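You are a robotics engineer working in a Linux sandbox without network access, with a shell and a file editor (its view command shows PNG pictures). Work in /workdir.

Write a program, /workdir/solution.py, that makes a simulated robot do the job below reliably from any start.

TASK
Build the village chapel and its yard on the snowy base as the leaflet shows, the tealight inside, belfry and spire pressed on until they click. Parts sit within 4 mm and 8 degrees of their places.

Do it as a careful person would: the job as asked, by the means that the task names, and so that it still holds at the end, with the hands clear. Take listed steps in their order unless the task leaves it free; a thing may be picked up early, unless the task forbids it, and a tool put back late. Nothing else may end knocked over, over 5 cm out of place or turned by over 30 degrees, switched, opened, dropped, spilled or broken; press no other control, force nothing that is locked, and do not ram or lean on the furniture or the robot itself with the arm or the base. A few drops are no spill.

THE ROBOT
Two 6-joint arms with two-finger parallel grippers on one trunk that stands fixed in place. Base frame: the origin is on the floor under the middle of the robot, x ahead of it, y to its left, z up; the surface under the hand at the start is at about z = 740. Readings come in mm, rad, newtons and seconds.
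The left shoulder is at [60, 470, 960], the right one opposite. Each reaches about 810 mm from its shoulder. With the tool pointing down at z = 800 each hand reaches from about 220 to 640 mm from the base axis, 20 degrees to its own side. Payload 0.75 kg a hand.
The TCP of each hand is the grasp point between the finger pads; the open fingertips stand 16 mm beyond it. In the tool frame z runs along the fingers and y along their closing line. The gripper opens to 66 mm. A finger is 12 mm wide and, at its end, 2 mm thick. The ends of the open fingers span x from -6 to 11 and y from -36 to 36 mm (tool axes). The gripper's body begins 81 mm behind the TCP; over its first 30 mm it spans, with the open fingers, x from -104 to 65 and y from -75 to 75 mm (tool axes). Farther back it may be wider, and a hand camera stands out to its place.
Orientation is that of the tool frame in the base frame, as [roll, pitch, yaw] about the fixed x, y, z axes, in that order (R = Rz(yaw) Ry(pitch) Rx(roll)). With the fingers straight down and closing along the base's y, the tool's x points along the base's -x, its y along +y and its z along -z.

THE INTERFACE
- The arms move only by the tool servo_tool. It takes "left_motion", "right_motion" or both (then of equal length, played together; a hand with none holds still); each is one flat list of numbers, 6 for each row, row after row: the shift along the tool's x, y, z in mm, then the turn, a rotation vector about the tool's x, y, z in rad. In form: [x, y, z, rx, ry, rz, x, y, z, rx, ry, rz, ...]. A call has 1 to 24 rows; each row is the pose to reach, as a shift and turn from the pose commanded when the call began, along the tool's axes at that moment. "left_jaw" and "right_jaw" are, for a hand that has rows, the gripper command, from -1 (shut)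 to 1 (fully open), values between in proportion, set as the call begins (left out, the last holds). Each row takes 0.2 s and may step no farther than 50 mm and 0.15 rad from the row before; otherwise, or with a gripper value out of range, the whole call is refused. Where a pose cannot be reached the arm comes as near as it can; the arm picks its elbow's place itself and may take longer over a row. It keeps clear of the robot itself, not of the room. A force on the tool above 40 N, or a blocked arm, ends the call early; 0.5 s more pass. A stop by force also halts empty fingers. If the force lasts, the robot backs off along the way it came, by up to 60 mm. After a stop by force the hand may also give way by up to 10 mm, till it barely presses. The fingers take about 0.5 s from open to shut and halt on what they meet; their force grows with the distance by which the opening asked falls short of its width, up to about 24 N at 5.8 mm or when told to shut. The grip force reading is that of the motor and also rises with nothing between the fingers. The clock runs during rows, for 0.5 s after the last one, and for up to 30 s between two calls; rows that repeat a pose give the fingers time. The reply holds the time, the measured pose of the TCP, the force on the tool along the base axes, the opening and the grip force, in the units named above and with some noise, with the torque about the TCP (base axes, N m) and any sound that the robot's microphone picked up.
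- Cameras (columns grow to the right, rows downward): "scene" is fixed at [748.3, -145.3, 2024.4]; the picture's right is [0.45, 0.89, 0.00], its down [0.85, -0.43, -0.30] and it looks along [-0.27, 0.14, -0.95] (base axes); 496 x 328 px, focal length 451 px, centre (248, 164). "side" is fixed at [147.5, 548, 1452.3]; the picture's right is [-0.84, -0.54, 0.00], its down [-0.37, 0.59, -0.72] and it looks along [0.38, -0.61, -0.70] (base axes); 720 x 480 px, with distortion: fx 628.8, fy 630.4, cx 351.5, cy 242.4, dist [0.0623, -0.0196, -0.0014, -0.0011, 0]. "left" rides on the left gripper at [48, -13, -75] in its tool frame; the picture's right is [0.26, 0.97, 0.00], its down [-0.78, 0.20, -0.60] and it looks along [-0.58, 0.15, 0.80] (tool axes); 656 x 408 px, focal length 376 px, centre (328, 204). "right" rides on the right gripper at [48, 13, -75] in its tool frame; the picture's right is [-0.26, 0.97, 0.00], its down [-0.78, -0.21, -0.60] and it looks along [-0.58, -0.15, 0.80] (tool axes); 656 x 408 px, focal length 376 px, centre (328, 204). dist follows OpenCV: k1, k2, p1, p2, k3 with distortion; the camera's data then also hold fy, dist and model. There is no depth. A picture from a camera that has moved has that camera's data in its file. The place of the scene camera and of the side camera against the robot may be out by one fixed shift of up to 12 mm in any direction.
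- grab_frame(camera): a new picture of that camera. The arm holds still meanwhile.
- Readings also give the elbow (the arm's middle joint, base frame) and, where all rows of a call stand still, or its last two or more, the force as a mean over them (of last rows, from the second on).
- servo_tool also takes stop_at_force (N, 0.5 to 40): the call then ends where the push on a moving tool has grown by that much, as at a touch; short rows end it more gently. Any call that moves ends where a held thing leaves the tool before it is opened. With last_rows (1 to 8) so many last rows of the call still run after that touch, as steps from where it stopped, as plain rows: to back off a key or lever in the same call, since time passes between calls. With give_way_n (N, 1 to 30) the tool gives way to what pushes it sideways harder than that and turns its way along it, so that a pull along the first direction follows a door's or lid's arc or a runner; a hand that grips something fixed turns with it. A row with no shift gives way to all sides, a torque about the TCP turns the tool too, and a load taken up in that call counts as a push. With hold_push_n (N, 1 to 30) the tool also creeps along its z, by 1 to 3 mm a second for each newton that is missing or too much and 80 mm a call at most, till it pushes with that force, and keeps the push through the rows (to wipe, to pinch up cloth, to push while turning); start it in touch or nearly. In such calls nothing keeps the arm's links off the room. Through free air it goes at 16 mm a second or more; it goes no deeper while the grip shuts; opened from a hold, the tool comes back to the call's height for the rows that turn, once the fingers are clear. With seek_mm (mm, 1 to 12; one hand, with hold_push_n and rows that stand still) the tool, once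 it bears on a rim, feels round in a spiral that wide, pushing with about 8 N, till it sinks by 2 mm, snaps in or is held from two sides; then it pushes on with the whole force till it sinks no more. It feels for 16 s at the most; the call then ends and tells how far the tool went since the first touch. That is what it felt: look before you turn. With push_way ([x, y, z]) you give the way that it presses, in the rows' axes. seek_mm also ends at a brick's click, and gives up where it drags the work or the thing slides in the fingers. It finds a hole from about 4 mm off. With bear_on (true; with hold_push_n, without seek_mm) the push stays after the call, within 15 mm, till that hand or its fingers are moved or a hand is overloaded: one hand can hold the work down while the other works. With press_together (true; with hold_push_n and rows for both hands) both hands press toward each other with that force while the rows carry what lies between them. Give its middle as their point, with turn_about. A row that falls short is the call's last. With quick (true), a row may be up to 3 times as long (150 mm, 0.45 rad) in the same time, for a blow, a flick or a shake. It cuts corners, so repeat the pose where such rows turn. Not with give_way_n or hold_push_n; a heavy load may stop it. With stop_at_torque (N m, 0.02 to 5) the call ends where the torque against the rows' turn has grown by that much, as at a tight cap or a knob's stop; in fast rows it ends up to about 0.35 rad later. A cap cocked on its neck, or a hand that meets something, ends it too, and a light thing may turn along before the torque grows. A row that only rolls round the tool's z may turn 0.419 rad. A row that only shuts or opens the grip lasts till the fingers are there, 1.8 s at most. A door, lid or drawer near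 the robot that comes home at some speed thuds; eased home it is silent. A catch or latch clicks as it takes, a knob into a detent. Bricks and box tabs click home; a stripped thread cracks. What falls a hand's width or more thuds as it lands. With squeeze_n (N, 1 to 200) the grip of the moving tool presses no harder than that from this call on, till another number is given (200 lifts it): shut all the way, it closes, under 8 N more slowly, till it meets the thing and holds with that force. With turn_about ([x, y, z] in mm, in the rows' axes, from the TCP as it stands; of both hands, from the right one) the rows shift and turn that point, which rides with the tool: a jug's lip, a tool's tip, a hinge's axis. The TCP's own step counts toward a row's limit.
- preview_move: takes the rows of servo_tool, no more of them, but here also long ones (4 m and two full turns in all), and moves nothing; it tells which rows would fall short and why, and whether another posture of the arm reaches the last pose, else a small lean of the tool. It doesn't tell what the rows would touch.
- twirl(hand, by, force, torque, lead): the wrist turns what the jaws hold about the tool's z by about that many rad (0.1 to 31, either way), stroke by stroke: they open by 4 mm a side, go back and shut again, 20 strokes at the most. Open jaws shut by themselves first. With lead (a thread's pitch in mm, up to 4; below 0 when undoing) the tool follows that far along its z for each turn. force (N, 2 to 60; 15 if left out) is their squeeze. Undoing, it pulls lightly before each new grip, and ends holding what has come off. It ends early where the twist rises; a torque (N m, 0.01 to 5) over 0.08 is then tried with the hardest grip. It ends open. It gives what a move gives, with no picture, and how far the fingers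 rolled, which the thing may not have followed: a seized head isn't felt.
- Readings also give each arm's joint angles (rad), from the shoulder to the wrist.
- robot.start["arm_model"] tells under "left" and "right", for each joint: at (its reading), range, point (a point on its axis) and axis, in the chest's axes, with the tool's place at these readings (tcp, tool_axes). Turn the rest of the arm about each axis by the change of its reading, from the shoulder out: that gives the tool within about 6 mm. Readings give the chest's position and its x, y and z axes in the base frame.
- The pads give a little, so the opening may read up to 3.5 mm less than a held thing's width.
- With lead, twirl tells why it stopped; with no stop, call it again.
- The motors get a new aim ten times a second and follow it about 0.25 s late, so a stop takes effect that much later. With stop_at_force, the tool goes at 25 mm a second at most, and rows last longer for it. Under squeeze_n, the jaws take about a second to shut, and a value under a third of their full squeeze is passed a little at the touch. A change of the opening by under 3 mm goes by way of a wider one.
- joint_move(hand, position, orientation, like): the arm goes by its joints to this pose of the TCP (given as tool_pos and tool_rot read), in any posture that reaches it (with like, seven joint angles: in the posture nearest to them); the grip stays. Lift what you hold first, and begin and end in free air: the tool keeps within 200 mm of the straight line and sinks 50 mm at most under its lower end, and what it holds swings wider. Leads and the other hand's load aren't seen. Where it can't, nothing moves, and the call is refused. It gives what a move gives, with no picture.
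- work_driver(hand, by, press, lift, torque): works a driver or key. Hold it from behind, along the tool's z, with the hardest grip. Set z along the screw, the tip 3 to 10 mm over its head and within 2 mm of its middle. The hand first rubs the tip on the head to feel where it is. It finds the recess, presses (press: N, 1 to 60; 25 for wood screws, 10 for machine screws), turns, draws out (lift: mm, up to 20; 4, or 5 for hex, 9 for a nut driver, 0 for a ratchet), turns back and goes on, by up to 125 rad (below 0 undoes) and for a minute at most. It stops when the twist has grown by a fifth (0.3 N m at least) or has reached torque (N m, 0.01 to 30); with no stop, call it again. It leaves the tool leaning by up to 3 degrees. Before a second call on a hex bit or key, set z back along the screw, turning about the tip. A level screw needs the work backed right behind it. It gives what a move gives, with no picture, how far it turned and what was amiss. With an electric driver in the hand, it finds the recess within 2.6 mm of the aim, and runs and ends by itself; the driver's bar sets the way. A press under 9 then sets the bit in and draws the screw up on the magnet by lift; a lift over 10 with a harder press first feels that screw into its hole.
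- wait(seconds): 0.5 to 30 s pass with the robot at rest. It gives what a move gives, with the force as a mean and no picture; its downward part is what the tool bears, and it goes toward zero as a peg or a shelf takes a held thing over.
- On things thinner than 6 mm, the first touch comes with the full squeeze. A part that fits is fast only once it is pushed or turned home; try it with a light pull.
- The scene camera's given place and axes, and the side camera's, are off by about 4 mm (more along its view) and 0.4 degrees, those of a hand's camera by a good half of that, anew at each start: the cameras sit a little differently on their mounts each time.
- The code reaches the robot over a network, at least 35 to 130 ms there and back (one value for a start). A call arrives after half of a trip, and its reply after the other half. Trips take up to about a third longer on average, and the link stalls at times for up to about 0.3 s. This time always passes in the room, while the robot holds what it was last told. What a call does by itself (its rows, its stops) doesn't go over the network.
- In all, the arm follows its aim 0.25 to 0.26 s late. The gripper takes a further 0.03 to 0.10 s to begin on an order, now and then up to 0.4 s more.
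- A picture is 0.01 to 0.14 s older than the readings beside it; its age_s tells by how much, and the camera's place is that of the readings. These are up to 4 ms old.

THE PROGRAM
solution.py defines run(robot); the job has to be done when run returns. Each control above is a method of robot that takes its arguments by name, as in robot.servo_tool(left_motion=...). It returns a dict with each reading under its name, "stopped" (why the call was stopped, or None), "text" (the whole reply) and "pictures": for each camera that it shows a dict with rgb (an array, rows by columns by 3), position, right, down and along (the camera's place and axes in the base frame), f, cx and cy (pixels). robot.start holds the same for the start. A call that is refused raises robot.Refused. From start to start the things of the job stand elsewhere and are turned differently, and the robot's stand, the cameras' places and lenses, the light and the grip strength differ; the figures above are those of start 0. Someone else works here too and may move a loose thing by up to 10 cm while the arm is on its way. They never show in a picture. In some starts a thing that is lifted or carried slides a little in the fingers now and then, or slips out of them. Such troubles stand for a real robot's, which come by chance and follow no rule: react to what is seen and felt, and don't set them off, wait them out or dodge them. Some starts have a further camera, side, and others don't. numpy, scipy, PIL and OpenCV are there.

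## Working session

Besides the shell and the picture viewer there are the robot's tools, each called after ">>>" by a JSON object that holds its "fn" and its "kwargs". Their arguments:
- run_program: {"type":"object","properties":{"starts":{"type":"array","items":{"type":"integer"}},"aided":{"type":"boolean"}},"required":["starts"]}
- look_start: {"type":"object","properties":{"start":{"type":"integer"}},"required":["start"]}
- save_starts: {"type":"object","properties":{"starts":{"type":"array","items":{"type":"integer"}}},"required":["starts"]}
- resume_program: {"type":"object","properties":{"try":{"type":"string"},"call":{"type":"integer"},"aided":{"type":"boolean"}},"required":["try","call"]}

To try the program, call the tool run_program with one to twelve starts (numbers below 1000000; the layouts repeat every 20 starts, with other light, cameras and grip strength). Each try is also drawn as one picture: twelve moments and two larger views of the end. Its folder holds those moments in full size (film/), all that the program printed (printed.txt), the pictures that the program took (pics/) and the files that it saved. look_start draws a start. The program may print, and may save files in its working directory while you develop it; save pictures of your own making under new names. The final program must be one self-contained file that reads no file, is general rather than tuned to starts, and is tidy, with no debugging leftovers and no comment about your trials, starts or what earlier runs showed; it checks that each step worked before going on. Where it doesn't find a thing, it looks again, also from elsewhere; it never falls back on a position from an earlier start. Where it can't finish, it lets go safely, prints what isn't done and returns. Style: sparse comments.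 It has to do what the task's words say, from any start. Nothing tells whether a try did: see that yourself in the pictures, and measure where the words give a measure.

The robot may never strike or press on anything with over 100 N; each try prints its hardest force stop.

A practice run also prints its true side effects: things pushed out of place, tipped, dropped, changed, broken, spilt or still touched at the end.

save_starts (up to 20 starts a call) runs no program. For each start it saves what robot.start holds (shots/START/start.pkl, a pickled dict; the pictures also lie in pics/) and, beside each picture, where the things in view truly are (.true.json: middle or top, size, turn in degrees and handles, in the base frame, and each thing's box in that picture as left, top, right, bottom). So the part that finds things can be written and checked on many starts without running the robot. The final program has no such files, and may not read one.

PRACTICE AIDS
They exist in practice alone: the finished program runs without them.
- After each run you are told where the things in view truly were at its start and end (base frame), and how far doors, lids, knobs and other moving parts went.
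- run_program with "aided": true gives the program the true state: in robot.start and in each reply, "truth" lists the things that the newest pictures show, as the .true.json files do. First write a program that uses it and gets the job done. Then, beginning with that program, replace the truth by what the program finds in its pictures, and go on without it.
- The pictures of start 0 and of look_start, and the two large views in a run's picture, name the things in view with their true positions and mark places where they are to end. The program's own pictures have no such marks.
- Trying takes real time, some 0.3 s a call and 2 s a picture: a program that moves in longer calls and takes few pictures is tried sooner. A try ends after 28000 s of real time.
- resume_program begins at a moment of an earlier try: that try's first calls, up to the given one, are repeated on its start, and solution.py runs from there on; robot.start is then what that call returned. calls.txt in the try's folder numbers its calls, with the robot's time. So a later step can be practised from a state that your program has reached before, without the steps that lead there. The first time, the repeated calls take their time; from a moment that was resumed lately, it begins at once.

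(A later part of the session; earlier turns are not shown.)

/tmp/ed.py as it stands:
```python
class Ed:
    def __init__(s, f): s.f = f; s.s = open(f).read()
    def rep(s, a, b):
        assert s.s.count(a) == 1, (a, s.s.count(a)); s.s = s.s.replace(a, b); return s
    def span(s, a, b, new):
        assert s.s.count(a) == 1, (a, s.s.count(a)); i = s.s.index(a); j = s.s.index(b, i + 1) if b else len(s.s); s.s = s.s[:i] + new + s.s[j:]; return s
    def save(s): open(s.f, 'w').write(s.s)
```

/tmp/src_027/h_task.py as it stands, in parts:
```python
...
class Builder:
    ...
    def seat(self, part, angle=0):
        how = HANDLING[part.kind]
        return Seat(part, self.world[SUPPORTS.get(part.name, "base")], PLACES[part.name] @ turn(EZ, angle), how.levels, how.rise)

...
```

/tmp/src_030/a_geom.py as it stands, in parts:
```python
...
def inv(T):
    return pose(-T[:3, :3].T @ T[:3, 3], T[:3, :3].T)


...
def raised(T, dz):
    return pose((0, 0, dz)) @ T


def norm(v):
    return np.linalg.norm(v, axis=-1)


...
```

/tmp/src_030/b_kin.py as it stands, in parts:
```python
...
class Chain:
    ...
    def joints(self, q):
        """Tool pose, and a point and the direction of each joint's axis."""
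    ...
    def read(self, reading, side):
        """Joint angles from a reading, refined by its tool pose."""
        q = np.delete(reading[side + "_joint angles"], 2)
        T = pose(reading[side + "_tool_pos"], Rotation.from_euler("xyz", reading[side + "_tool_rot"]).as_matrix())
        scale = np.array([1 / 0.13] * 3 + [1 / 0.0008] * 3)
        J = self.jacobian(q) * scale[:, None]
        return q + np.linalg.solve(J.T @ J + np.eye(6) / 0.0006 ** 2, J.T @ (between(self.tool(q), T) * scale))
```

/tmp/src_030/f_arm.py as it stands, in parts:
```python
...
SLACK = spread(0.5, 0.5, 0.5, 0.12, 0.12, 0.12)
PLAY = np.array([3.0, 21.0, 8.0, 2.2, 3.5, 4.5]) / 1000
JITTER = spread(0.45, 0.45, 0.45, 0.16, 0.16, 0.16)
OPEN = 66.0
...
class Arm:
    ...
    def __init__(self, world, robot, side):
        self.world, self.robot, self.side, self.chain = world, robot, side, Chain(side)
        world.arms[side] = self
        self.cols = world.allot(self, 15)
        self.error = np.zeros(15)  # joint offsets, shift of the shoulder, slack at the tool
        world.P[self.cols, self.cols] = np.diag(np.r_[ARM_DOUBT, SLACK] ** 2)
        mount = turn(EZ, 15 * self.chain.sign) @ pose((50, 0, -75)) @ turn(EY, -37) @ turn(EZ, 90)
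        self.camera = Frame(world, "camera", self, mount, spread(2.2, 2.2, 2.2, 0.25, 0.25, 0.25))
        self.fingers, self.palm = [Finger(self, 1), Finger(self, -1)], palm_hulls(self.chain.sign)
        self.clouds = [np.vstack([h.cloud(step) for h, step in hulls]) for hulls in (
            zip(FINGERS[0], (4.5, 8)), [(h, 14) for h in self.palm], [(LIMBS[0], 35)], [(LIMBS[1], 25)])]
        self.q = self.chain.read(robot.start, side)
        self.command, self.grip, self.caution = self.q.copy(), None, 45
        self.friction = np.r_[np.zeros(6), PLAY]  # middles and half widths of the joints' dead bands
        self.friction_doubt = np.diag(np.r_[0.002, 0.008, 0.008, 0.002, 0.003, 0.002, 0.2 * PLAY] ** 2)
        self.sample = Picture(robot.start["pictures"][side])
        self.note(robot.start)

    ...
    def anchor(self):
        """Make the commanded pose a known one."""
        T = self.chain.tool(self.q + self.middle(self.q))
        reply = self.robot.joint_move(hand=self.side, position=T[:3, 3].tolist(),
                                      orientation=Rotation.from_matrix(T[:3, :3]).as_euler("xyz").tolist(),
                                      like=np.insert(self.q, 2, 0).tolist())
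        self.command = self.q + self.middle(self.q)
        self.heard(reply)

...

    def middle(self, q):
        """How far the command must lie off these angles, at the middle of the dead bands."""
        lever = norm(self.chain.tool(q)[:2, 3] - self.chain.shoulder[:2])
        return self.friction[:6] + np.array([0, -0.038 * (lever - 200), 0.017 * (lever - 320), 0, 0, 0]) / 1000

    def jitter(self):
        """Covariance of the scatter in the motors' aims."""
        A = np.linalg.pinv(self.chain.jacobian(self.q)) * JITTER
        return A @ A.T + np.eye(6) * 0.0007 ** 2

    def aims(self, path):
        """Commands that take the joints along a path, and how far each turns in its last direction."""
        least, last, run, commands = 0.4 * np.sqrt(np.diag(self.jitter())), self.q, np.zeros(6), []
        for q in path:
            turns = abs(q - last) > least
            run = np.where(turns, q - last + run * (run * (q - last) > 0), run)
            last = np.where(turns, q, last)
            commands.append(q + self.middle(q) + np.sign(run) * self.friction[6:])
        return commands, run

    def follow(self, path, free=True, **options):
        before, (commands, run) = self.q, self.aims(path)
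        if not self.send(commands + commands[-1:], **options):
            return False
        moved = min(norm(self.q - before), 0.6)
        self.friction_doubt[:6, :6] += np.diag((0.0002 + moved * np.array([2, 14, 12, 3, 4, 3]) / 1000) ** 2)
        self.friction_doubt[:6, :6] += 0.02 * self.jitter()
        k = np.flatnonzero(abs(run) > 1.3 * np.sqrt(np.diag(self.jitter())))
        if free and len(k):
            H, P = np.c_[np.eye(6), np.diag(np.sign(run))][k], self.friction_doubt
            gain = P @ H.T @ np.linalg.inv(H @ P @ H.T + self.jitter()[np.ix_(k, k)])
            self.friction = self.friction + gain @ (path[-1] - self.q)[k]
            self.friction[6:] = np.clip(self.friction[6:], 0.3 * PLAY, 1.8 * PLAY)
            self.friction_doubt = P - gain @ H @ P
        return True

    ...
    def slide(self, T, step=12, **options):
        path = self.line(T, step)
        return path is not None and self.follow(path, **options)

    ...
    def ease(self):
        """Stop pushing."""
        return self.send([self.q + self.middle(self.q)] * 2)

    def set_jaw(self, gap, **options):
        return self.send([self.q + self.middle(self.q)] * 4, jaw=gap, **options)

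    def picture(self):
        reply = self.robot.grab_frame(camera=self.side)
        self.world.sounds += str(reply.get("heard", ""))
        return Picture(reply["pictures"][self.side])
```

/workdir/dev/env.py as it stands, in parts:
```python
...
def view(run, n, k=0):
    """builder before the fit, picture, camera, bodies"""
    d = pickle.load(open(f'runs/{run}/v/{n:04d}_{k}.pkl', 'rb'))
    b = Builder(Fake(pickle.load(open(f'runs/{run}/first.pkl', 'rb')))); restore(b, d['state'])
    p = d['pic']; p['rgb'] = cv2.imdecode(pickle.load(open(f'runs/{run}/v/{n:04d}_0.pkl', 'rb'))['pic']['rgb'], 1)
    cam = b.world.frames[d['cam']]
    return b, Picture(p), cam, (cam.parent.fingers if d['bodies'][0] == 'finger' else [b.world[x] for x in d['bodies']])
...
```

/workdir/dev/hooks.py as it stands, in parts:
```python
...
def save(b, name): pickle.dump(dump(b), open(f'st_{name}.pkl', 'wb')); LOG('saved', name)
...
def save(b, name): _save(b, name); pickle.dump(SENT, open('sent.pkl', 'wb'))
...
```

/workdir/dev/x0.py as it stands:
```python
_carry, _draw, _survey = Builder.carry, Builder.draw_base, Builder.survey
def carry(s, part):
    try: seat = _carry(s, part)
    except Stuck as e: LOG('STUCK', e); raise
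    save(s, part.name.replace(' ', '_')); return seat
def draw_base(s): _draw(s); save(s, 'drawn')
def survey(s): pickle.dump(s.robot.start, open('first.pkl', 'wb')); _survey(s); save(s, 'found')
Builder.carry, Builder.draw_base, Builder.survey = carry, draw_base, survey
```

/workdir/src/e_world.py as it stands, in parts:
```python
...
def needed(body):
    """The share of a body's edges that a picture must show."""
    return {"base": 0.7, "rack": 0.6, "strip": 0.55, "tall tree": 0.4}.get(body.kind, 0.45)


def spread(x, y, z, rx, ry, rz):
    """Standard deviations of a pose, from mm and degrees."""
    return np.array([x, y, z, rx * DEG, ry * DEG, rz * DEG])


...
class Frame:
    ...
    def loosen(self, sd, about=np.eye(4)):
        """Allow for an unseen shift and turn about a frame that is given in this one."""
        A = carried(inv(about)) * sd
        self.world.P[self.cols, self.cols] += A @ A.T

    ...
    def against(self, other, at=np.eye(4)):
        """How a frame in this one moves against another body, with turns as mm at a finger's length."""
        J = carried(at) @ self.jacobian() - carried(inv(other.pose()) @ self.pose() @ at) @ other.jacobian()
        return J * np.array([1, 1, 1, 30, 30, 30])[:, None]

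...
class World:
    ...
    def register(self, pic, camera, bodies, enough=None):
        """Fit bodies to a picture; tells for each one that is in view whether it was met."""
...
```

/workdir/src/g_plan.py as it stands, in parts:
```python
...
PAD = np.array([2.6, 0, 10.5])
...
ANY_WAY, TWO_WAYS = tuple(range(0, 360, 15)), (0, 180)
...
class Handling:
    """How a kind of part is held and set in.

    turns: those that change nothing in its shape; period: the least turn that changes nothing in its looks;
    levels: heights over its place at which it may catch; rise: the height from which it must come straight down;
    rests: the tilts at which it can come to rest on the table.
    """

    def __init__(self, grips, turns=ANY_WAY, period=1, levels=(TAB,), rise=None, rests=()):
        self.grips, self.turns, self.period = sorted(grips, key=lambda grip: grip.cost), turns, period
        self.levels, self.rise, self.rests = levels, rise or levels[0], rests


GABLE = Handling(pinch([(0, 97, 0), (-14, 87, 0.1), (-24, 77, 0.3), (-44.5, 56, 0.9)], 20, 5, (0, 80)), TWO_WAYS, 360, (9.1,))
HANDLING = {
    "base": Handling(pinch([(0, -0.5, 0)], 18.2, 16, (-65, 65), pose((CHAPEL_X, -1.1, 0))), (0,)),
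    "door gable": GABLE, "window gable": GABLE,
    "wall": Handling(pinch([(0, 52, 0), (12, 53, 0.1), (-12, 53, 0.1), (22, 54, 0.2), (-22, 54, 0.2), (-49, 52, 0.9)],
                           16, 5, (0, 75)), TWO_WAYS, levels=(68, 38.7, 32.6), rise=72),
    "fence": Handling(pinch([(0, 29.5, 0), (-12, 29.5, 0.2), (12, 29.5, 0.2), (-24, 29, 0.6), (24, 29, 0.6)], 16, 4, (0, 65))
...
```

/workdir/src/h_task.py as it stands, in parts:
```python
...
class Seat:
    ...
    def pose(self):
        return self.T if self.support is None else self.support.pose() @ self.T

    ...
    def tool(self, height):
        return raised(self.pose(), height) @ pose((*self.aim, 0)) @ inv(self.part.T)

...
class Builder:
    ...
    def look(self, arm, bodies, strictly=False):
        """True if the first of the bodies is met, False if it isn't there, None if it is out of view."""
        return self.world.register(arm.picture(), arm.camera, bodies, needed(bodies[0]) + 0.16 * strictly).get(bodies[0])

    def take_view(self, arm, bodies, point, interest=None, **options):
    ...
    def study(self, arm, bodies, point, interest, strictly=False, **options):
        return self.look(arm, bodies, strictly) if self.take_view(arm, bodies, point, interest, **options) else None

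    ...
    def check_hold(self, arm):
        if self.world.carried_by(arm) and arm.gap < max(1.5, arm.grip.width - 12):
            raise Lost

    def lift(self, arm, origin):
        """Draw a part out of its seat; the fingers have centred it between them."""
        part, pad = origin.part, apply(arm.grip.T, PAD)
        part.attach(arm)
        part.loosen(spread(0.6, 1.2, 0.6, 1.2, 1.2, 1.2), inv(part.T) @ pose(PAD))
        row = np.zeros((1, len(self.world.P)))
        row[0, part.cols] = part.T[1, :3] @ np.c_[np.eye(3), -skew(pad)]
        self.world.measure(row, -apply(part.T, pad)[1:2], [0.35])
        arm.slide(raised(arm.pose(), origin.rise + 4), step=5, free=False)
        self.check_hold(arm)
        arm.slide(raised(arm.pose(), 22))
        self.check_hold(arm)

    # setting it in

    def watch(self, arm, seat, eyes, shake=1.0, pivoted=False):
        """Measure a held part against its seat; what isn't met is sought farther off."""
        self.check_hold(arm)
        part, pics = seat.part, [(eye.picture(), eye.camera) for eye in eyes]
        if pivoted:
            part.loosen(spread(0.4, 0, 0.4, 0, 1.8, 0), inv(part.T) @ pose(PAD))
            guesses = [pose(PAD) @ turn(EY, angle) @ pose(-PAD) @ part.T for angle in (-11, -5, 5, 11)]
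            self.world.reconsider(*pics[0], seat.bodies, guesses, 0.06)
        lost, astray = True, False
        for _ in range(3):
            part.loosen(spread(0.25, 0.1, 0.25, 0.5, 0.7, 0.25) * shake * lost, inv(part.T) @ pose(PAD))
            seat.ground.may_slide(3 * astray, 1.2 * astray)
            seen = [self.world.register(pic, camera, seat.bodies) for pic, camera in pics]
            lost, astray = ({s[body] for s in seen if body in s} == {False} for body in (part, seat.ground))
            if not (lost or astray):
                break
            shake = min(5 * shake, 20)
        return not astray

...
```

```bash
cd /workdir && cp -r src /tmp/src_036 && python - <<'EOF'
exec(open('dev/ed.py').read())
Ed('src/f_arm.py').rep('''PLAY = np.array([3.0, 21.0, 8.0, 2.2, 3.5, 4.5]) / 1000
''','''SAG = np.array([0, -23.6, -6.0, 0, 0, 0]) / 1000
PLAY = np.array([3.0, 20.5, 7.5, 2.5, 3.5, 4.0]) / 1000
''').rep('np.r_[np.zeros(6), PLAY]  #','np.r_[SAG, PLAY]  #').span('    def middle(self, q):','    def jitter(self):','''    def pushed(self, q, ways=0):
        """The command that brings the joints to q as they turn these ways; the shoulder's band grows with the reach."""
        reach = norm(self.chain.joints(q)[1][4, :2] - self.chain.shoulder[:2]) - 450
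        middle, half = self.friction.reshape(2, 6) + np.outer([-0.062, 0.028], np.eye(6)[1]) * reach / 1000
        return q + middle + ways * half

''').rep('''        T = self.chain.tool(self.q + self.middle(self.q))
''','''        T = self.chain.tool(self.pushed(self.q))
''').rep('self.command = self.q + self.middle(self.q)','self.command = self.pushed(self.q)'
).rep('q + self.middle(q) + np.sign(run) * self.friction[6:]','self.pushed(q, np.sign(run))'
).rep('[self.q + self.middle(self.q)] * 2','[self.pushed(self.q)] * 2').rep('[self.q + self.middle(self.q)] * 4','[self.pushed(self.q)] * 4'
).rep('np.array([2, 14, 12, 3, 4, 3])','np.array([2, 9, 12, 3, 4, 3])').save()
Ed('src/h_task.py').rep('''        """True if the first of the bodies is met, False if it isn't there, None if it is out of view."""
        return self.world.register(arm.picture(), arm.camera, bodies, needed(bodies[0]) + 0.16 * strictly).get(bodies[0])
''','''        """False if any of the bodies isn't there; else True, or None if the first is out of view."""
        seen = self.world.register(arm.picture(), arm.camera, bodies, needed(bodies[0]) + 0.16 * strictly)
        return all(seen.values()) and seen.get(bodies[0])
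''').rep('''        arm.slide(raised(arm.pose(), origin.rise + 4), step=5, free=False)
        self.check_hold(arm)
        arm.slide(raised(arm.pose(), 22))
        self.check_hold(arm)
''','''        start = arm.pose()
        for i, height in enumerate(origin.rise + np.array([4, 8, 12, 26, 26, 26])):
            if (arm.pose() - start)[2, 3] < height - 9:
                arm.slide(raised(start, height), step=5, free=i > 0)
                self.check_hold(arm)
''').rep('''            part.loosen(spread(0.25, 0.1, 0.25, 0.5, 0.7, 0.25) * shake * lost, inv(part.T) @ pose(PAD))
''','''            part.loosen(HANDLING[part.kind].slip * shake * lost, inv(part.T) @ pose(PAD))
''').save()
Ed('src/g_plan.py').rep('''levels, rise or levels[0], rests
''','''levels, rise or levels[0], rests
        self.slip = spread(0.25, 0.1, 0.25, 0.5, 0.7, 0.25) * ([1, 0.5, 1, 0.3, 1, 0.5] if turns == TWO_WAYS else 1)
''').rep('''rests: the tilts at which it can come to rest on the table.''','''rests: the tilts at which it can come to rest on the table; slip: how it may shift in the fingers between two looks.''').save()
EOF
grep -n "middle(" src/*.py dev/hooks.py; grep -n "self.look(\|self.study(" src/h_task.py
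```

```text
src/e_world.py:66:    def middle(self):
src/h_task.py:309:            if self.study(arm, [part, holder], part.middle(), part.against(arm), avoid=tried):
src/h_task.py:506:            seen = self.study(eye, seat.bodies, part.middle(), part.against(seat.ground), True, avoid=tried)
121:        return self.look(arm, bodies, strictly) if self.take_view(arm, bodies, point, interest, **options) else None
193:                if self.study(arm, bodies, self.base.pose()[:3, 3], interest, distances=(far,), heights=(40, 60, 80)):
309:            if self.study(arm, [part, holder], part.middle(), part.against(arm), avoid=tried):
335:        if self.look(arm, [part, holder]) is False:
340:        self.look(arm, [part])
435:            self.look(arm.other(), [roof, seat.part, self.base])
493:        seen = [self.look(eye, seat.bodies, True) for eye in (arm.other(), arm)]
506:            seen = self.study(eye, seat.bodies, part.middle(), part.against(seat.ground), True, avoid=tried)
```

```bash
cd /workdir && python - <<'EOF'
exec(open('dev/ed.py').read())
Ed('src/h_task.py').rep('''        """False if any of the bodies isn't there; else True, or None if the first is out of view."""
        seen = self.world.register(arm.picture(), arm.camera, bodies, needed(bodies[0]) + 0.16 * strictly)
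        return all(seen.values()) and seen.get(bodies[0])
''','''        """Tells for each of the bodies that is in view whether it is there."""
        return self.world.register(arm.picture(), arm.camera, bodies, needed(bodies[0]) + 0.16 * strictly)
''').rep('interest, **options) else None','interest, **options) else {}'
).rep('''                if self.study(arm, bodies, self.base.pose()[:3, 3], interest, distances=(far,), heights=(40, 60, 80)):
''','''                seen = self.study(arm, bodies, self.base.pose()[:3, 3], interest, distances=(far,), heights=(40, 60, 80))
                if seen.get(self.base):
''').rep('''            if self.study(arm, [part, holder], part.middle(), part.against(arm), avoid=tried):
''','''            seen = self.study(arm, [part, holder], part.middle(), part.against(arm), avoid=tried)
            if part in seen and all(seen.values()):
''').rep('self.look(arm, [part, holder]) is False','self.look(arm, [part, holder]).get(part) is False'
).rep('self.look(eye, seat.bodies, True) for','self.look(eye, seat.bodies, True).get(part) for'
).rep('part.against(seat.ground), True, avoid=tried)','part.against(seat.ground), True, avoid=tried).get(part)'
).span('''        for i, height in enumerate(origin.rise''','''    # setting it in''','''        for height in (origin.rise + 4, origin.rise + 26):
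            for _ in range(3):
                arm.slide(raised(start, height), step=5)
                self.check_hold(arm)
                if (arm.pose() - start)[2, 3] > height - 5:
                    break

''').save()
EOF
dev/mk.sh dev/x0.py
```

```text
(no output)
```

>>> {"fn": "run_program", "kwargs": {"starts": [46,48,52,60,65,66,69,70]}}

```text
start 46: the program ran to its end; ended at 1176 s after 758 calls; force stops 0; side effects: none; picture: runs/037_start46/film.png
truly, at the start (base frame, mm): snowy base middle [542.0, -28.0, 750.0], turned -85.0 degrees; battery tealight middle [370.0, -262.0, 761.0], turned -122.0 degrees; door gable middle [551.0, 196.0, 804.0], turned -95.0 degrees; window gable middle [589.0, 192.0, 804.0], turned -95.0 degrees; chapel wall middle [473.0, 203.0, 778.0], turned -95.0 degrees; chapel wall middle [512.0, 199.0, 778.0], turned -95.0 degrees; snowy roof middle [583.0, -245.0, 784.0], turned -88.0 degrees; picket fence middle [317.0, 217.0, 766.0], turned -95.0 degrees; picket fence middle [356.0, 214.0, 766.0], turned -95.0 degrees; picket fence middle [395.0, 210.0, 766.0], turned -95.0 degrees; picket fence middle [434.0, 206.0, 766.0], turned -95.0 degrees; snowman middle [330.0, 76.0, 776.0], turned -97.0 degrees; brush tree middle [323.0, 17.0, 781.0], turned -97.0 degrees; brush tree middle [315.0, -43.0, 781.0], turned -97.0 degrees; street lantern middle [308.0, -103.0, 790.0], turned -97.0 degrees; tall brush tree middle [300.0, -162.0, 796.0], turned -97.0 degrees
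truly, at the end (base frame, mm): snowy base middle [513.0, -4.0, 750.0], turned -84.0 degrees; battery tealight middle [536.0, 19.0, 770.0], turned 110.0 degrees; door gable middle [499.0, 14.0, 807.0], turned -84.0 degrees; window gable middle [572.0, 23.0, 807.0], turned -84.0 degrees; chapel wall middle [540.0, -18.0, 792.0], turned 7.0 degrees; chapel wall middle [532.0, 55.0, 792.0], turned 7.0 degrees; snowy roof middle [536.0, 19.0, 850.0], turned -83.0 degrees; picket fence middle [484.0, -121.0, 769.0], turned -174.0 degrees; picket fence middle [435.0, -53.0, 769.0], turned -84.0 degrees; picket fence middle [423.0, 58.0, 769.0], turned -84.0 degrees; picket fence middle [459.0, 103.0, 769.0], turned 6.0 degrees; snowman middle [479.0, -58.0, 779.0], turned -84.0 degrees; brush tree middle [566.0, 108.0, 784.0], turned -7.0 degrees; brush tree middle [539.0, -98.0, 784.0], turned 81.0 degrees; street lantern middle [459.0, 62.0, 793.0], turned -9.0 degrees; tall brush tree middle [589.0, -76.0, 799.0], turned 171.0 degrees
The chapel and its yard are built.

start 48: the program ran to its end; ended at 1035 s after 661 calls; force stops 0; side effects: none; picture: runs/037_start48/film.png
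truly, at the start (base frame, mm): snowy base middle [474.0, -25.0, 750.0], turned -86.0 degrees; battery tealight middle [384.0, -282.0, 761.0], turned -99.0 degrees; door gable middle [528.0, 209.0, 804.0], turned -85.0 degrees; window gable middle [567.0, 212.0, 804.0], turned -85.0 degrees; chapel wall middle [450.0, 203.0, 778.0], turned -85.0 degrees; chapel wall middle [489.0, 206.0, 778.0], turned -85.0 degrees; snowy roof middle [573.0, -248.0, 784.0], turned -90.0 degrees; picket fence middle [295.0, 190.0, 766.0], turned -85.0 degrees; picket fence middle [334.0, 193.0, 766.0], turned -85.0 degrees; picket fence middle [373.0, 196.0, 766.0], turned -85.0 degrees; picket fence middle [412.0, 199.0, 766.0], turned -85.0 degrees; snowman middle [304.0, 63.0, 776.0], turned -91.0 degrees; brush tree middle [303.0, 3.0, 781.0], turned -91.0 degrees; brush tree middle [302.0, -57.0, 781.0], turned -91.0 degrees; street lantern middle [301.0, -117.0, 790.0], turned -91.0 degrees; tall brush tree middle [300.0, -177.0, 796.0], turned -91.0 degrees
truly, at the end (base frame, mm): snowy base middle [475.0, -25.0, 750.0], turned -86.0 degrees; battery tealight middle [498.0, -4.0, 770.0], turned 121.0 degrees; door gable middle [462.0, -6.0, 807.0], turned -86.0 degrees; window gable middle [537.0, -1.0, 807.0], turned -86.0 degrees; chapel wall middle [502.0, -40.0, 792.0], turned 4.0 degrees; chapel wall middle [497.0, 33.0, 792.0], turned 4.0 degrees; snowy roof middle [502.0, -3.0, 850.0], turned -86.0 degrees; picket fence middle [440.0, -140.0, 769.0], turned -176.0 degrees; picket fence middle [396.0, -70.0, 769.0], turned -86.0 degrees; picket fence middle [389.0, 41.0, 769.0], turned -86.0 degrees; picket fence middle [425.0, 85.0, 769.0], turned 4.0 degrees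; snowman middle [438.0, -77.0, 779.0], turned -87.0 degrees; brush tree middle [533.0, 85.0, 784.0], turned -176.0 degrees; brush tree middle [497.0, -120.0, 784.0], turned 108.0 degrees; street lantern middle [425.0, 44.0, 793.0], turned -12.0 degrees; tall brush tree middle [548.0, -100.0, 799.0], turned 48.0 degrees
The chapel and its yard are built.

start 52: the program ran to its end; ended at 1071 s after 697 calls; force stops 0; side effects: none; picture: runs/037_start52/film.png
truly, at the start (base frame, mm): snowy base middle [484.0, -24.0, 750.0], turned -100.0 degrees; battery tealight middle [373.0, -230.0, 761.0], turned -82.0 degrees; door gable middle [546.0, 193.0, 804.0], turned -90.0 degrees; window gable middle [585.0, 192.0, 804.0], turned -90.0 degrees; chapel wall middle [468.0, 193.0, 778.0], turned -90.0 degrees; chapel wall middle [507.0, 193.0, 778.0], turned -90.0 degrees; snowy roof middle [573.0, -248.0, 784.0], turned -90.0 degrees; picket fence middle [312.0, 195.0, 766.0], turned -90.0 degrees; picket fence middle [351.0, 194.0, 766.0], turned -90.0 degrees; picket fence middle [390.0, 194.0, 766.0], turned -90.0 degrees; picket fence middle [429.0, 194.0, 766.0], turned -90.0 degrees; snowman middle [320.0, 90.0, 776.0], turned -89.0 degrees; brush tree middle [321.0, 30.0, 781.0], turned -89.0 degrees; brush tree middle [323.0, -30.0, 781.0], turned -89.0 degrees; street lantern middle [324.0, -90.0, 790.0], turned -89.0 degrees; tall brush tree middle [326.0, -150.0, 796.0], turned -89.0 degrees
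truly, at the end (base frame, mm): snowy base middle [471.0, -13.0, 750.0], turned -100.0 degrees; battery tealight middle [499.0, 3.0, 770.0], turned -90.0 degrees; door gable middle [463.0, 8.0, 807.0], turned -100.0 degrees; window gable middle [536.0, -5.0, 807.0], turned -100.0 degrees; chapel wall middle [493.0, -35.0, 792.0], turned 170.0 degrees; chapel wall middle [506.0, 38.0, 792.0], turned -10.0 degrees; snowy roof middle [500.0, 2.0, 849.0], turned -100.0 degrees; picket fence middle [409.0, -117.0, 769.0], turned 170.0 degrees; picket fence middle [383.0, -39.0, 769.0], turned 80.0 degrees; picket fence middle [403.0, 72.0, 769.0], turned 80.0 degrees; picket fence middle [449.0, 105.0, 769.0], turned -10.0 degrees; snowman middle [423.0, -56.0, 779.0], turned -100.0 degrees; brush tree middle [554.0, 80.0, 784.0], turned 110.0 degrees; brush tree middle [470.0, -111.0, 784.0], turned 110.0 degrees; street lantern middle [438.0, 65.0, 793.0], turned -25.0 degrees; tall brush tree middle [524.0, -104.0, 799.0], turned 140.0 degrees
The chapel and its yard are built.

start 60: the program ran to its end; ended at 1056 s after 674 calls; force stops 0; side effects: none; picture: runs/037_start60/film.png
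truly, at the start (base frame, mm): snowy base middle [546.0, -8.0, 750.0], turned -91.0 degrees; battery tealight middle [302.0, -249.0, 761.0], turned -97.0 degrees; door gable middle [563.0, 200.0, 804.0], turned -89.0 degrees; window gable middle [602.0, 200.0, 804.0], turned -89.0 degrees; chapel wall middle [485.0, 199.0, 778.0], turned -89.0 degrees; chapel wall middle [524.0, 200.0, 778.0], turned -89.0 degrees; snowy roof middle [549.0, -228.0, 784.0], turned -96.0 degrees; picket fence middle [329.0, 198.0, 766.0], turned -89.0 degrees; picket fence middle [368.0, 198.0, 766.0], turned -89.0 degrees; picket fence middle [407.0, 198.0, 766.0], turned -89.0 degrees; picket fence middle [446.0, 199.0, 766.0], turned -89.0 degrees; snowman middle [330.0, 57.0, 776.0], turned -77.0 degrees; brush tree middle [343.0, -1.0, 781.0], turned -77.0 degrees; brush tree middle [357.0, -60.0, 781.0], turned -77.0 degrees; street lantern middle [370.0, -118.0, 790.0], turned -77.0 degrees; tall brush tree middle [384.0, -177.0, 796.0], turned -77.0 degrees
truly, at the end (base frame, mm): snowy base middle [506.0, -2.0, 750.0], turned -92.0 degrees; battery tealight middle [532.0, 17.0, 770.0], turned -144.0 degrees; door gable middle [496.0, 19.0, 807.0], turned -92.0 degrees; window gable middle [570.0, 16.0, 807.0], turned -92.0 degrees; chapel wall middle [532.0, -20.0, 792.0], turned -2.0 degrees; chapel wall middle [534.0, 54.0, 792.0], turned -2.0 degrees; snowy roof middle [533.0, 17.0, 850.0], turned -92.0 degrees; picket fence middle [460.0, -113.0, 769.0], turned 178.0 degrees; picket fence middle [422.0, -39.0, 769.0], turned 88.0 degrees; picket fence middle [427.0, 73.0, 769.0], turned -92.0 degrees; picket fence middle [469.0, 113.0, 769.0], turned -2.0 degrees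; snowman middle [465.0, -51.0, 779.0], turned -92.0 degrees; brush tree middle [575.0, 102.0, 784.0], turned -62.0 degrees; brush tree middle [519.0, -98.0, 784.0], turned 103.0 degrees; street lantern middle [463.0, 71.0, 793.0], turned -32.0 degrees; tall brush tree middle [572.0, -84.0, 799.0], turned 43.0 degrees
The chapel and its yard are built.

start 65: the program ran to its end; ended at 1109 s after 705 calls; force stops 0; side effects: none; picture: runs/037_start65/film.png
truly, at the start (base frame, mm): snowy base middle [486.0, -22.0, 750.0], turned -100.0 degrees; battery tealight middle [305.0, -272.0, 761.0], turned -97.0 degrees; door gable middle [574.0, 214.0, 804.0], turned -89.0 degrees; window gable middle [613.0, 215.0, 804.0], turned -89.0 degrees; chapel wall middle [496.0, 212.0, 778.0], turned -89.0 degrees; chapel wall middle [535.0, 213.0, 778.0], turned -89.0 degrees; snowy roof middle [573.0, -248.0, 784.0], turned -90.0 degrees; picket fence middle [340.0, 209.0, 766.0], turned -89.0 degrees; picket fence middle [379.0, 209.0, 766.0], turned -89.0 degrees; picket fence middle [418.0, 210.0, 766.0], turned -89.0 degrees; picket fence middle [457.0, 211.0, 766.0], turned -89.0 degrees; snowman middle [318.0, 55.0, 776.0], turned -92.0 degrees; brush tree middle [316.0, -5.0, 781.0], turned -92.0 degrees; brush tree middle [314.0, -64.0, 781.0], turned -92.0 degrees; street lantern middle [313.0, -124.0, 790.0], turned -92.0 degrees; tall brush tree middle [311.0, -184.0, 796.0], turned -92.0 degrees
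truly, at the end (base frame, mm): snowy base middle [468.0, -21.0, 750.0], turned -100.0 degrees; battery tealight middle [497.0, -5.0, 770.0], turned -121.0 degrees; door gable middle [460.0, 1.0, 807.0], turned -100.0 degrees; window gable middle [533.0, -11.0, 807.0], turned -100.0 degrees; chapel wall middle [490.0, -42.0, 792.0], turned 170.0 degrees; chapel wall middle [503.0, 31.0, 792.0], turned -10.0 degrees; snowy roof middle [498.0, -5.0, 850.0], turned -100.0 degrees; picket fence middle [407.0, -125.0, 769.0], turned 170.0 degrees; picket fence middle [380.0, -46.0, 769.0], turned -100.0 degrees; picket fence middle [400.0, 64.0, 769.0], turned -100.0 degrees; picket fence middle [446.0, 99.0, 769.0], turned -10.0 degrees; snowman middle [420.0, -63.0, 779.0], turned -100.0 degrees; brush tree middle [550.0, 73.0, 784.0], turned -70.0 degrees; brush tree middle [467.0, -118.0, 784.0], turned 110.0 degrees; street lantern middle [435.0, 58.0, 793.0], turned -24.0 degrees; tall brush tree middle [521.0, -111.0, 799.0], turned 110.0 degrees
The chapel and its yard are built.

start 66: the program ran to its end; ended at 1144 s after 730 calls; force stops 0; side effects: none; picture: runs/037_start66/film.png
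truly, at the start (base frame, mm): snowy base middle [542.0, -28.0, 750.0], turned -85.0 degrees; battery tealight middle [370.0, -262.0, 761.0], turned -122.0 degrees; door gable middle [551.0, 196.0, 804.0], turned -95.0 degrees; window gable middle [589.0, 192.0, 804.0], turned -95.0 degrees; chapel wall middle [473.0, 203.0, 778.0], turned -95.0 degrees; chapel wall middle [512.0, 199.0, 778.0], turned -95.0 degrees; snowy roof middle [583.0, -245.0, 784.0], turned -88.0 degrees; picket fence middle [317.0, 217.0, 766.0], turned -95.0 degrees; picket fence middle [356.0, 214.0, 766.0], turned -95.0 degrees; picket fence middle [395.0, 210.0, 766.0], turned -95.0 degrees; picket fence middle [434.0, 206.0, 766.0], turned -95.0 degrees; snowman middle [330.0, 76.0, 776.0], turned -97.0 degrees; brush tree middle [323.0, 17.0, 781.0], turned -97.0 degrees; brush tree middle [315.0, -43.0, 781.0], turned -97.0 degrees; street lantern middle [308.0, -103.0, 790.0], turned -97.0 degrees; tall brush tree middle [300.0, -162.0, 796.0], turned -97.0 degrees
truly, at the end (base frame, mm): snowy base middle [511.0, -3.0, 750.0], turned -84.0 degrees; battery tealight middle [534.0, 20.0, 770.0], turned 34.0 degrees; door gable middle [498.0, 15.0, 807.0], turned -84.0 degrees; window gable middle [571.0, 23.0, 807.0], turned -84.0 degrees; chapel wall middle [539.0, -17.0, 792.0], turned 6.0 degrees; chapel wall middle [531.0, 56.0, 792.0], turned 6.0 degrees; snowy roof middle [535.0, 19.0, 849.0], turned -84.0 degrees; picket fence middle [481.0, -119.0, 769.0], turned -174.0 degrees; picket fence middle [434.0, -51.0, 769.0], turned -84.0 degrees; picket fence middle [422.0, 60.0, 769.0], turned -84.0 degrees; picket fence middle [458.0, 105.0, 769.0], turned 6.0 degrees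; snowman middle [477.0, -57.0, 779.0], turned -84.0 degrees; brush tree middle [565.0, 109.0, 784.0], turned -69.0 degrees; brush tree middle [537.0, -97.0, 784.0], turned 6.0 degrees; street lantern middle [458.0, 64.0, 793.0], turned -9.0 degrees; tall brush tree middle [587.0, -75.0, 799.0], turned 171.0 degrees
The chapel and its yard are built.

start 69: the program ran to its end; ended at 1200 s after 781 calls; force stops 0; side effects: none; picture: runs/037_start69/film.png
truly, at the start (base frame, mm): snowy base middle [493.0, -25.0, 750.0], turned -81.0 degrees; battery tealight middle [330.0, -208.0, 761.0], turned -95.0 degrees; door gable middle [566.0, 219.0, 804.0], turned -89.0 degrees; window gable middle [605.0, 220.0, 804.0], turned -89.0 degrees; chapel wall middle [488.0, 218.0, 778.0], turned -89.0 degrees; chapel wall middle [527.0, 219.0, 778.0], turned -89.0 degrees; snowy roof middle [573.0, -248.0, 784.0], turned -90.0 degrees; picket fence middle [332.0, 214.0, 766.0], turned -89.0 degrees; picket fence middle [371.0, 215.0, 766.0], turned -89.0 degrees; picket fence middle [410.0, 216.0, 766.0], turned -89.0 degrees; picket fence middle [449.0, 217.0, 766.0], turned -89.0 degrees; snowman middle [287.0, 100.0, 776.0], turned -88.0 degrees; brush tree middle [290.0, 40.0, 781.0], turned -88.0 degrees; brush tree middle [292.0, -20.0, 781.0], turned -88.0 degrees; street lantern middle [294.0, -80.0, 790.0], turned -88.0 degrees; tall brush tree middle [296.0, -140.0, 796.0], turned -88.0 degrees
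truly, at the end (base frame, mm): snowy base middle [473.0, -10.0, 750.0], turned -80.0 degrees; battery tealight middle [495.0, 15.0, 770.0], turned 110.0 degrees; door gable middle [458.0, 8.0, 807.0], turned -80.0 degrees; window gable middle [531.0, 21.0, 807.0], turned -80.0 degrees; chapel wall middle [501.0, -22.0, 792.0], turned 10.0 degrees; chapel wall middle [488.0, 50.0, 792.0], turned 10.0 degrees; snowy roof middle [495.0, 14.0, 850.0], turned -80.0 degrees; picket fence middle [451.0, -128.0, 769.0], turned -170.0 degrees; picket fence middle [399.0, -64.0, 769.0], turned 100.0 degrees; picket fence middle [380.0, 46.0, 769.0], turned -80.0 degrees; picket fence middle [413.0, 94.0, 769.0], turned 10.0 degrees; snowman middle [443.0, -66.0, 779.0], turned -80.0 degrees; brush tree middle [519.0, 105.0, 784.0], turned 25.0 degrees; brush tree middle [505.0, -102.0, 784.0], turned 130.0 degrees; street lantern middle [415.0, 53.0, 793.0], turned -5.0 degrees; tall brush tree middle [554.0, -77.0, 799.0], turned 55.0 degrees
The chapel and its yard are built.

start 70: the program ran to its end; ended at 1039 s after 672 calls; force stops 0; side effects: none; picture: runs/037_start70/film.png
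truly, at the start (base frame, mm): snowy base middle [504.0, -12.0, 750.0], turned -92.0 degrees; battery tealight middle [320.0, -242.0, 761.0], turned -55.0 degrees; door gable middle [573.0, 198.0, 804.0], turned -95.0 degrees; window gable middle [612.0, 195.0, 804.0], turned -95.0 degrees; chapel wall middle [495.0, 204.0, 778.0], turned -95.0 degrees; chapel wall middle [534.0, 201.0, 778.0], turned -95.0 degrees; snowy roof middle [566.0, -237.0, 784.0], turned -97.0 degrees; picket fence middle [340.0, 216.0, 766.0], turned -95.0 degrees; picket fence middle [378.0, 213.0, 766.0], turned -95.0 degrees; picket fence middle [417.0, 210.0, 766.0], turned -95.0 degrees; picket fence middle [456.0, 207.0, 766.0], turned -95.0 degrees; snowman middle [339.0, 79.0, 776.0], turned -90.0 degrees; brush tree middle [339.0, 19.0, 781.0], turned -90.0 degrees; brush tree middle [339.0, -41.0, 781.0], turned -90.0 degrees; street lantern middle [339.0, -101.0, 790.0], turned -90.0 degrees; tall brush tree middle [339.0, -161.0, 796.0], turned -90.0 degrees
truly, at the end (base frame, mm): snowy base middle [505.0, -10.0, 750.0], turned -92.0 degrees; battery tealight middle [531.0, 10.0, 770.0], turned -103.0 degrees; door gable middle [493.0, 10.0, 807.0], turned -92.0 degrees; window gable middle [567.0, 8.0, 807.0], turned -92.0 degrees; chapel wall middle [530.0, -28.0, 792.0], turned -2.0 degrees; chapel wall middle [532.0, 46.0, 792.0], turned -2.0 degrees; snowy roof middle [531.0, 9.0, 849.0], turned -91.0 degrees; picket fence middle [459.0, -121.0, 769.0], turned 178.0 degrees; picket fence middle [422.0, -48.0, 769.0], turned 88.0 degrees; picket fence middle [425.0, 65.0, 769.0], turned 88.0 degrees; picket fence middle [466.0, 104.0, 769.0], turned -2.0 degrees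; snowman middle [463.0, -59.0, 779.0], turned -92.0 degrees; brush tree middle [573.0, 94.0, 784.0], turned -63.0 degrees; brush tree middle [518.0, -106.0, 784.0], turned -77.0 degrees; street lantern middle [461.0, 63.0, 793.0], turned -17.0 degrees; tall brush tree middle [570.0, -92.0, 799.0], turned 44.0 degrees
The chapel and its yard are built.
```

```bash
cd /workdir && python dev/sum.py 037 | sed -E 's/<[0-9]+ pivot [^>]*> //g'; python dev/t17.py 037 | head -14
```

```text
037_start46 1006s teal:4 door:1 wind:2 wall1:3+. wall2:5+. roof:0 <ROOF 3.12> <ROOF 2.76> belf:1 <ROOF 2.89> spir:1 tree1:1 tree2:1 tall:1 lant:1 snow:1 fenc1:1 fenc2:1 fenc2:1 fenc3:1 fenc4:1 <750 NOTE confirm fence 2 False [ 0.15  0.17 -0.21  0.32  0.03 -0.12]>
037_start48 848s teal:2 door:1 wind:1 wall1:3+. wall2:3+. roof:0 <ROOF 3.26> belf:1 spir:1+. tree1:1 tree2:1 tall:1 lant:1 snow:1 fenc1:1 fenc2:2 fenc3:2 fenc4:1
037_start52 913s teal:1 door:5 wind:7 wall1:4+- wall2:4 roof:0 <ROOF 3.52> belf:2 spir:1+. tree1:2 tree2:1 tall:1 lant:1 snow:1 fenc1:1 fenc2:2 fenc3:1 fenc4:1
037_start60 870s teal:1 door:2 wind:1 wall1:3+- wall2:3+. roof:0 <ROOF 1.88> belf:1 spir:1+. tree1:1 tree2:1 tall:1 lant:1 snow:1 fenc1:1 fenc2:1 fenc3:1 fenc4:1+- <664 NOTE confirm fence 3 False [ 0.07  0.13  0.19  0.01  0.14 -0.07]> <670 NOTE confirm fence 4 False [ 0.48 -0.02 -0.24 -0.01 -0.01 -0.  ]>
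037_start65 901s teal:1 door:1 wind:5 wall1:4+- wall2:3+- roof:0 <ROOF 3.58> <ROOF 1.55> belf:1 spir:1+. tree1:1 tree2:1 tall:1 lant:2 snow:1 fenc1:1 fenc2:3 fenc3:2 fenc4:1
037_start66 937s teal:1 door:2 wind:1 wall1:9+. wall2:3+. roof:0 <ROOF 2.62> belf:1 <ROOF 2.15> spir:1+. tree1:1 tree2:2 tall:1 lant:1 snow:2 fenc1:1 fenc2:1 fenc2:1 fenc3:1 fenc4:1
037_start69 1010s teal:1 door:1 wind:1 wall1:3+. wall2:3+- roof:0 <ROOF 4.19> <ROOF 2.32> <ROOF 4.33> <ROOF 6.43> belf:1 <ROOF 7.86> <ROOF 1.71> spir:1+. tree1:2 tree2:1 tall:5 lant:1 snow:1 fenc1:1 fenc1:1 fenc2:3 fenc3:1 fenc4:2 <715 NOTE confirm roof True [ 0.33  3.36  0.06  0.09 -0.33  0.05]> <718 NOTE confirm roof True [-0.53  3.79 -0.07  0.42  0.09 -0.4 ]> <721 NOTE confirm roof True [ 0.01  3.75  0.16 -0.12 -0.02 -0.18]> roof:0
037_start70 847s teal:1 door:1 wind:3 wall1:4+. wall2:3+. roof:0 <ROOF 2.86> belf:1 <ROOF 1.51> spir:1+. tree1:2 tree2:2 tall:1 lant:1 snow:1 fenc1:1 fenc2:1 fenc3:3 fenc4:1
192 3
[('037_start46', '665', 'fence 3', '40/54', '74/140', -1), ('037_start52', '74', 'door gable', '130/138', '20/39', -1), ('037_start66', '639', 'fence 3', '38/54', '68/140', -1)]
gable left 16 lateral [1.  1.6 2.4] short [-3.4 -2.4 -0.4  1.6  1.9] second [-1.8 -1.5 -0.1  3.1  3.5]
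wall left 16 lateral [0.9 1.4 1.6] short [-1.6 -1.2 -0.3  0.3  2.9] second [-1.6 -1.3 -0.3  0.8  1.2]
fence left 24 lateral [0.9 1.8 2.1] short [-2.1 -1.4 -0.4  1.   2.3] second [-1.7 -0.8 -0.2  0.6  1.6]
fence right 11 lateral [1.1 1.7 1.8] short [-3.  -2.9 -1.1  0.8  1.1] second [-3.8 -3.5 -1.2  1.   2.5]
tree left 8 lateral [1.3 1.6 2.1] short [-0.9 -0.6  0.5  1.3  1.4] second [0.4 0.6 0.9 1.7 2. ]
tree right 16 lateral [1.  1.4 3. ] short [-0.9 -0.5  0.3  1.2  1.8] second [-1.8  0.   0.6  1.6  2.4]
lantern left 8 lateral [1.2 2.1 3.3] short [-1.  -0.8  0.2  3.   5.3] second [-3.3 -2.4 -0.9  2.4  3.9]
snowman right 8 lateral [1.1 2.2 2.3] short [-2.1 -1.8 -0.6  0.1  0.5] second [-1.9 -1.5 -0.9  0.9  1.3]
037_start52 543 fence 1 right 1.31 [ 0.3  1.  13.6] [ 0.4 -0.1 -2.9] [-1.  8. -6. -0.  2. -0.] [-0.8 -1.8 -3.5]
037_start46 281 roof right 1.3 [-1.4  0.5  8.7] [-1.   0.2 -5.2] [ 1. 10. -2.  3.  0. -1.] [-0.2  0.9 -0.8]
037_start69 582 fence 1 right 1.29 [-0.4  0.  11.4] [ 0.  -0.4 -2.5] [-0.  8. -9.  2.  7. -3.] [-0.1 -0.8 -3.4]
037_start60 511 fence 1 right 1.4 [ 1.1  0.  13.4] [ 0.3 -0.6 -1.1] [  1.   1.  -1. -11.   1.  11.] [-0.3 -1.6 -3.8]
```

```bash
cd /workdir && grep -n "ROOF" runs/037_start69/log.txt | head -3; awk '/PLAN belfry/{p=1} /PLACED spire/{p=0} p' runs/037_start69/log.txt | awk '/\] seat/{q=1} /PLACED belfry/{q=0} q' | cut -c1-175 | head -48
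```

```text
433:[295 362s] ROOF 4.19
436:[298 365s] ROOF 2.32
440:[301 368s] ROOF 4.33
[292 359s] seat [ 0.38 -1.81  4.29 -0.54 -0.13 -0.16] [2.7 3.2 1.5] 
[293 360s]   text ['heard: snap'] {'heard': 'snap'}
[293 360s]   move right True at [492.7   8.1 908.8] miss [2.28 0.82 5.82] dq [ -2.   4. -26.   0.  15.  -3.] F [7.1 8.7 0.9] gap 27.0
[293 360s] seat [ 0.01 -1.24  0.84 -0.33 -0.19 -0.08] [7.1 8.7 0.9] snap
[295 362s]   view 295_0 left roof:81/84 belfry:129/132 base:124/125 |u| 1.4 moved [-0.01  0.15 -0.14  0.01  0.03 -0.05]
[295 362s] ROOF 4.19
[296 363s]   move right True at [491.1   7.3 908.7] miss [ 1.43 -0.3   0.03] dq [-1.  2. -2. -6. -2.  1.] F [ 5.7  8.1 -0.9] gap 27.0
[298 365s]   view 298_0 left roof:91/91 belfry:129/133 base:121/121 |u| 2.6 moved [ 0.37 -0.42  0.25  0.12  0.09 -0.19]
[298 365s] ROOF 2.32
[299 366s]   move right True at [492.1   7.2 909. ] miss [ 2.27 -0.05 -0.11] dq [ -1.   7. -12.  -5.   4.  -0.] F [ 6.3  9.7 -0.3] gap 27.0
[301 367s]   view 301_0 left roof:9/89 belfry:133/134 base:107/118 |u| 0.9 moved [-0.09  0.19 -0.03 -0.    0.01 -0.09]
[301 368s]   view 301_1 left belfry:132/133 base:107/118 |u| 0.8 moved [ 0.03 -0.12 -0.09  0.08 -0.   -0.03]
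[301 368s] ROOF 4.33
[302 369s]   move right True at [492.6   6.6 910. ] miss [ 3.18 -0.56 -3.35] dq [ -4.  15. -17.  -1.   6.  -3.] F [ 7.2  9.4 -1.4] gap 27.0
[304 370s]   view 304_0 left roof:9/105 belfry:129/131 base:89/113 |u| 0.8 moved [-0.01  0.18  0.03 -0.02  0.02 -0.05]
[304 370s]   view 304_1 left belfry:128/131 base:90/114 |u| 0.7 moved [ 0.06 -0.03  0.09  0.07 -0.01 -0.01]
[304 370s] ROOF 6.43
[306 372s]   move right True at [499.2   9.1 953.3] miss [ 1.3   0.76 -0.44] dq [ -1.  12. -21.   3.   9.  -2.] F [-6.1 -8.1 -2. ] gap 46.0
[307 373s]   view 307_0 left belfry:128/138 roof:87/91 base:118/118 |u| 2.3 moved [ 0.38  2.09  0.62 -0.08  0.04  0.04]
[308 374s]   view 308_0 right belfry:71/80 roof:38/38 base:0/0 |u| 0.9 moved [-0.14  0.44 -0.   -0.07 -0.   -0.02]
[334 411s] seat [-1.55  3.34 -0.    0.71  0.48 -0.22] [ 3.4  2.3 12.3] snap
[336 412s]   view 336_0 left roof:74/75 spire:62/70 base:5/5 |u| 1.2 moved [-0.28 -0.01 -0.16  0.04 -0.01 -0.08]
[336 412s] ROOF 7.86
[337 413s]   move right True at [485.7   4.6 931.1] miss [ 1.61 -0.23  0.16] dq [-2.  3. -5. -2.  0. -0.] F [6.  7.6 0.9] gap 29.9
[339 415s]   view 339_0 left roof:86/86 spire:63/67 base:5/5 |u| 1.6 moved [ 0.27 -0.49  0.18  0.01  0.04 -0.11]
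[339 415s] ROOF 1.71
[340 416s]   move right True at [484.7   4.2 931.1] miss [ 0.86 -0.3   0.03] dq [-2. -1.  2.  1. -5.  1.] F [6.7 8.9 0.6] gap 29.9
[342 417s]   view 342_0 left roof:86/87 spire:65/67 base:6/6 |u| 1.5 moved [ 0.32 -0.24  0.16  0.01  0.07 -0.12]
[342 417s] ROOF 0.62
[344 419s]   move right True at [485.5   3.9 960.2] miss [ 0.81 -0.27 -1.08] dq [ 0.  1.  3. -6. -5.  6.] F [ 1.2 -0.4 -2.9] gap 48.0
[345 420s]   view 345_0 left spire:78/79 belfry:81/81 base:5/5 |u| 1.4 moved [-0.59  1.19 -0.17 -0.04  0.06  0.05]
[346 420s]   view 346_0 right spire:4/8 belfry:0/0 base:219/220 |u| 0.9 moved [-0.13  0.03 -0.06 -0.02 -0.05 -0.01]
```

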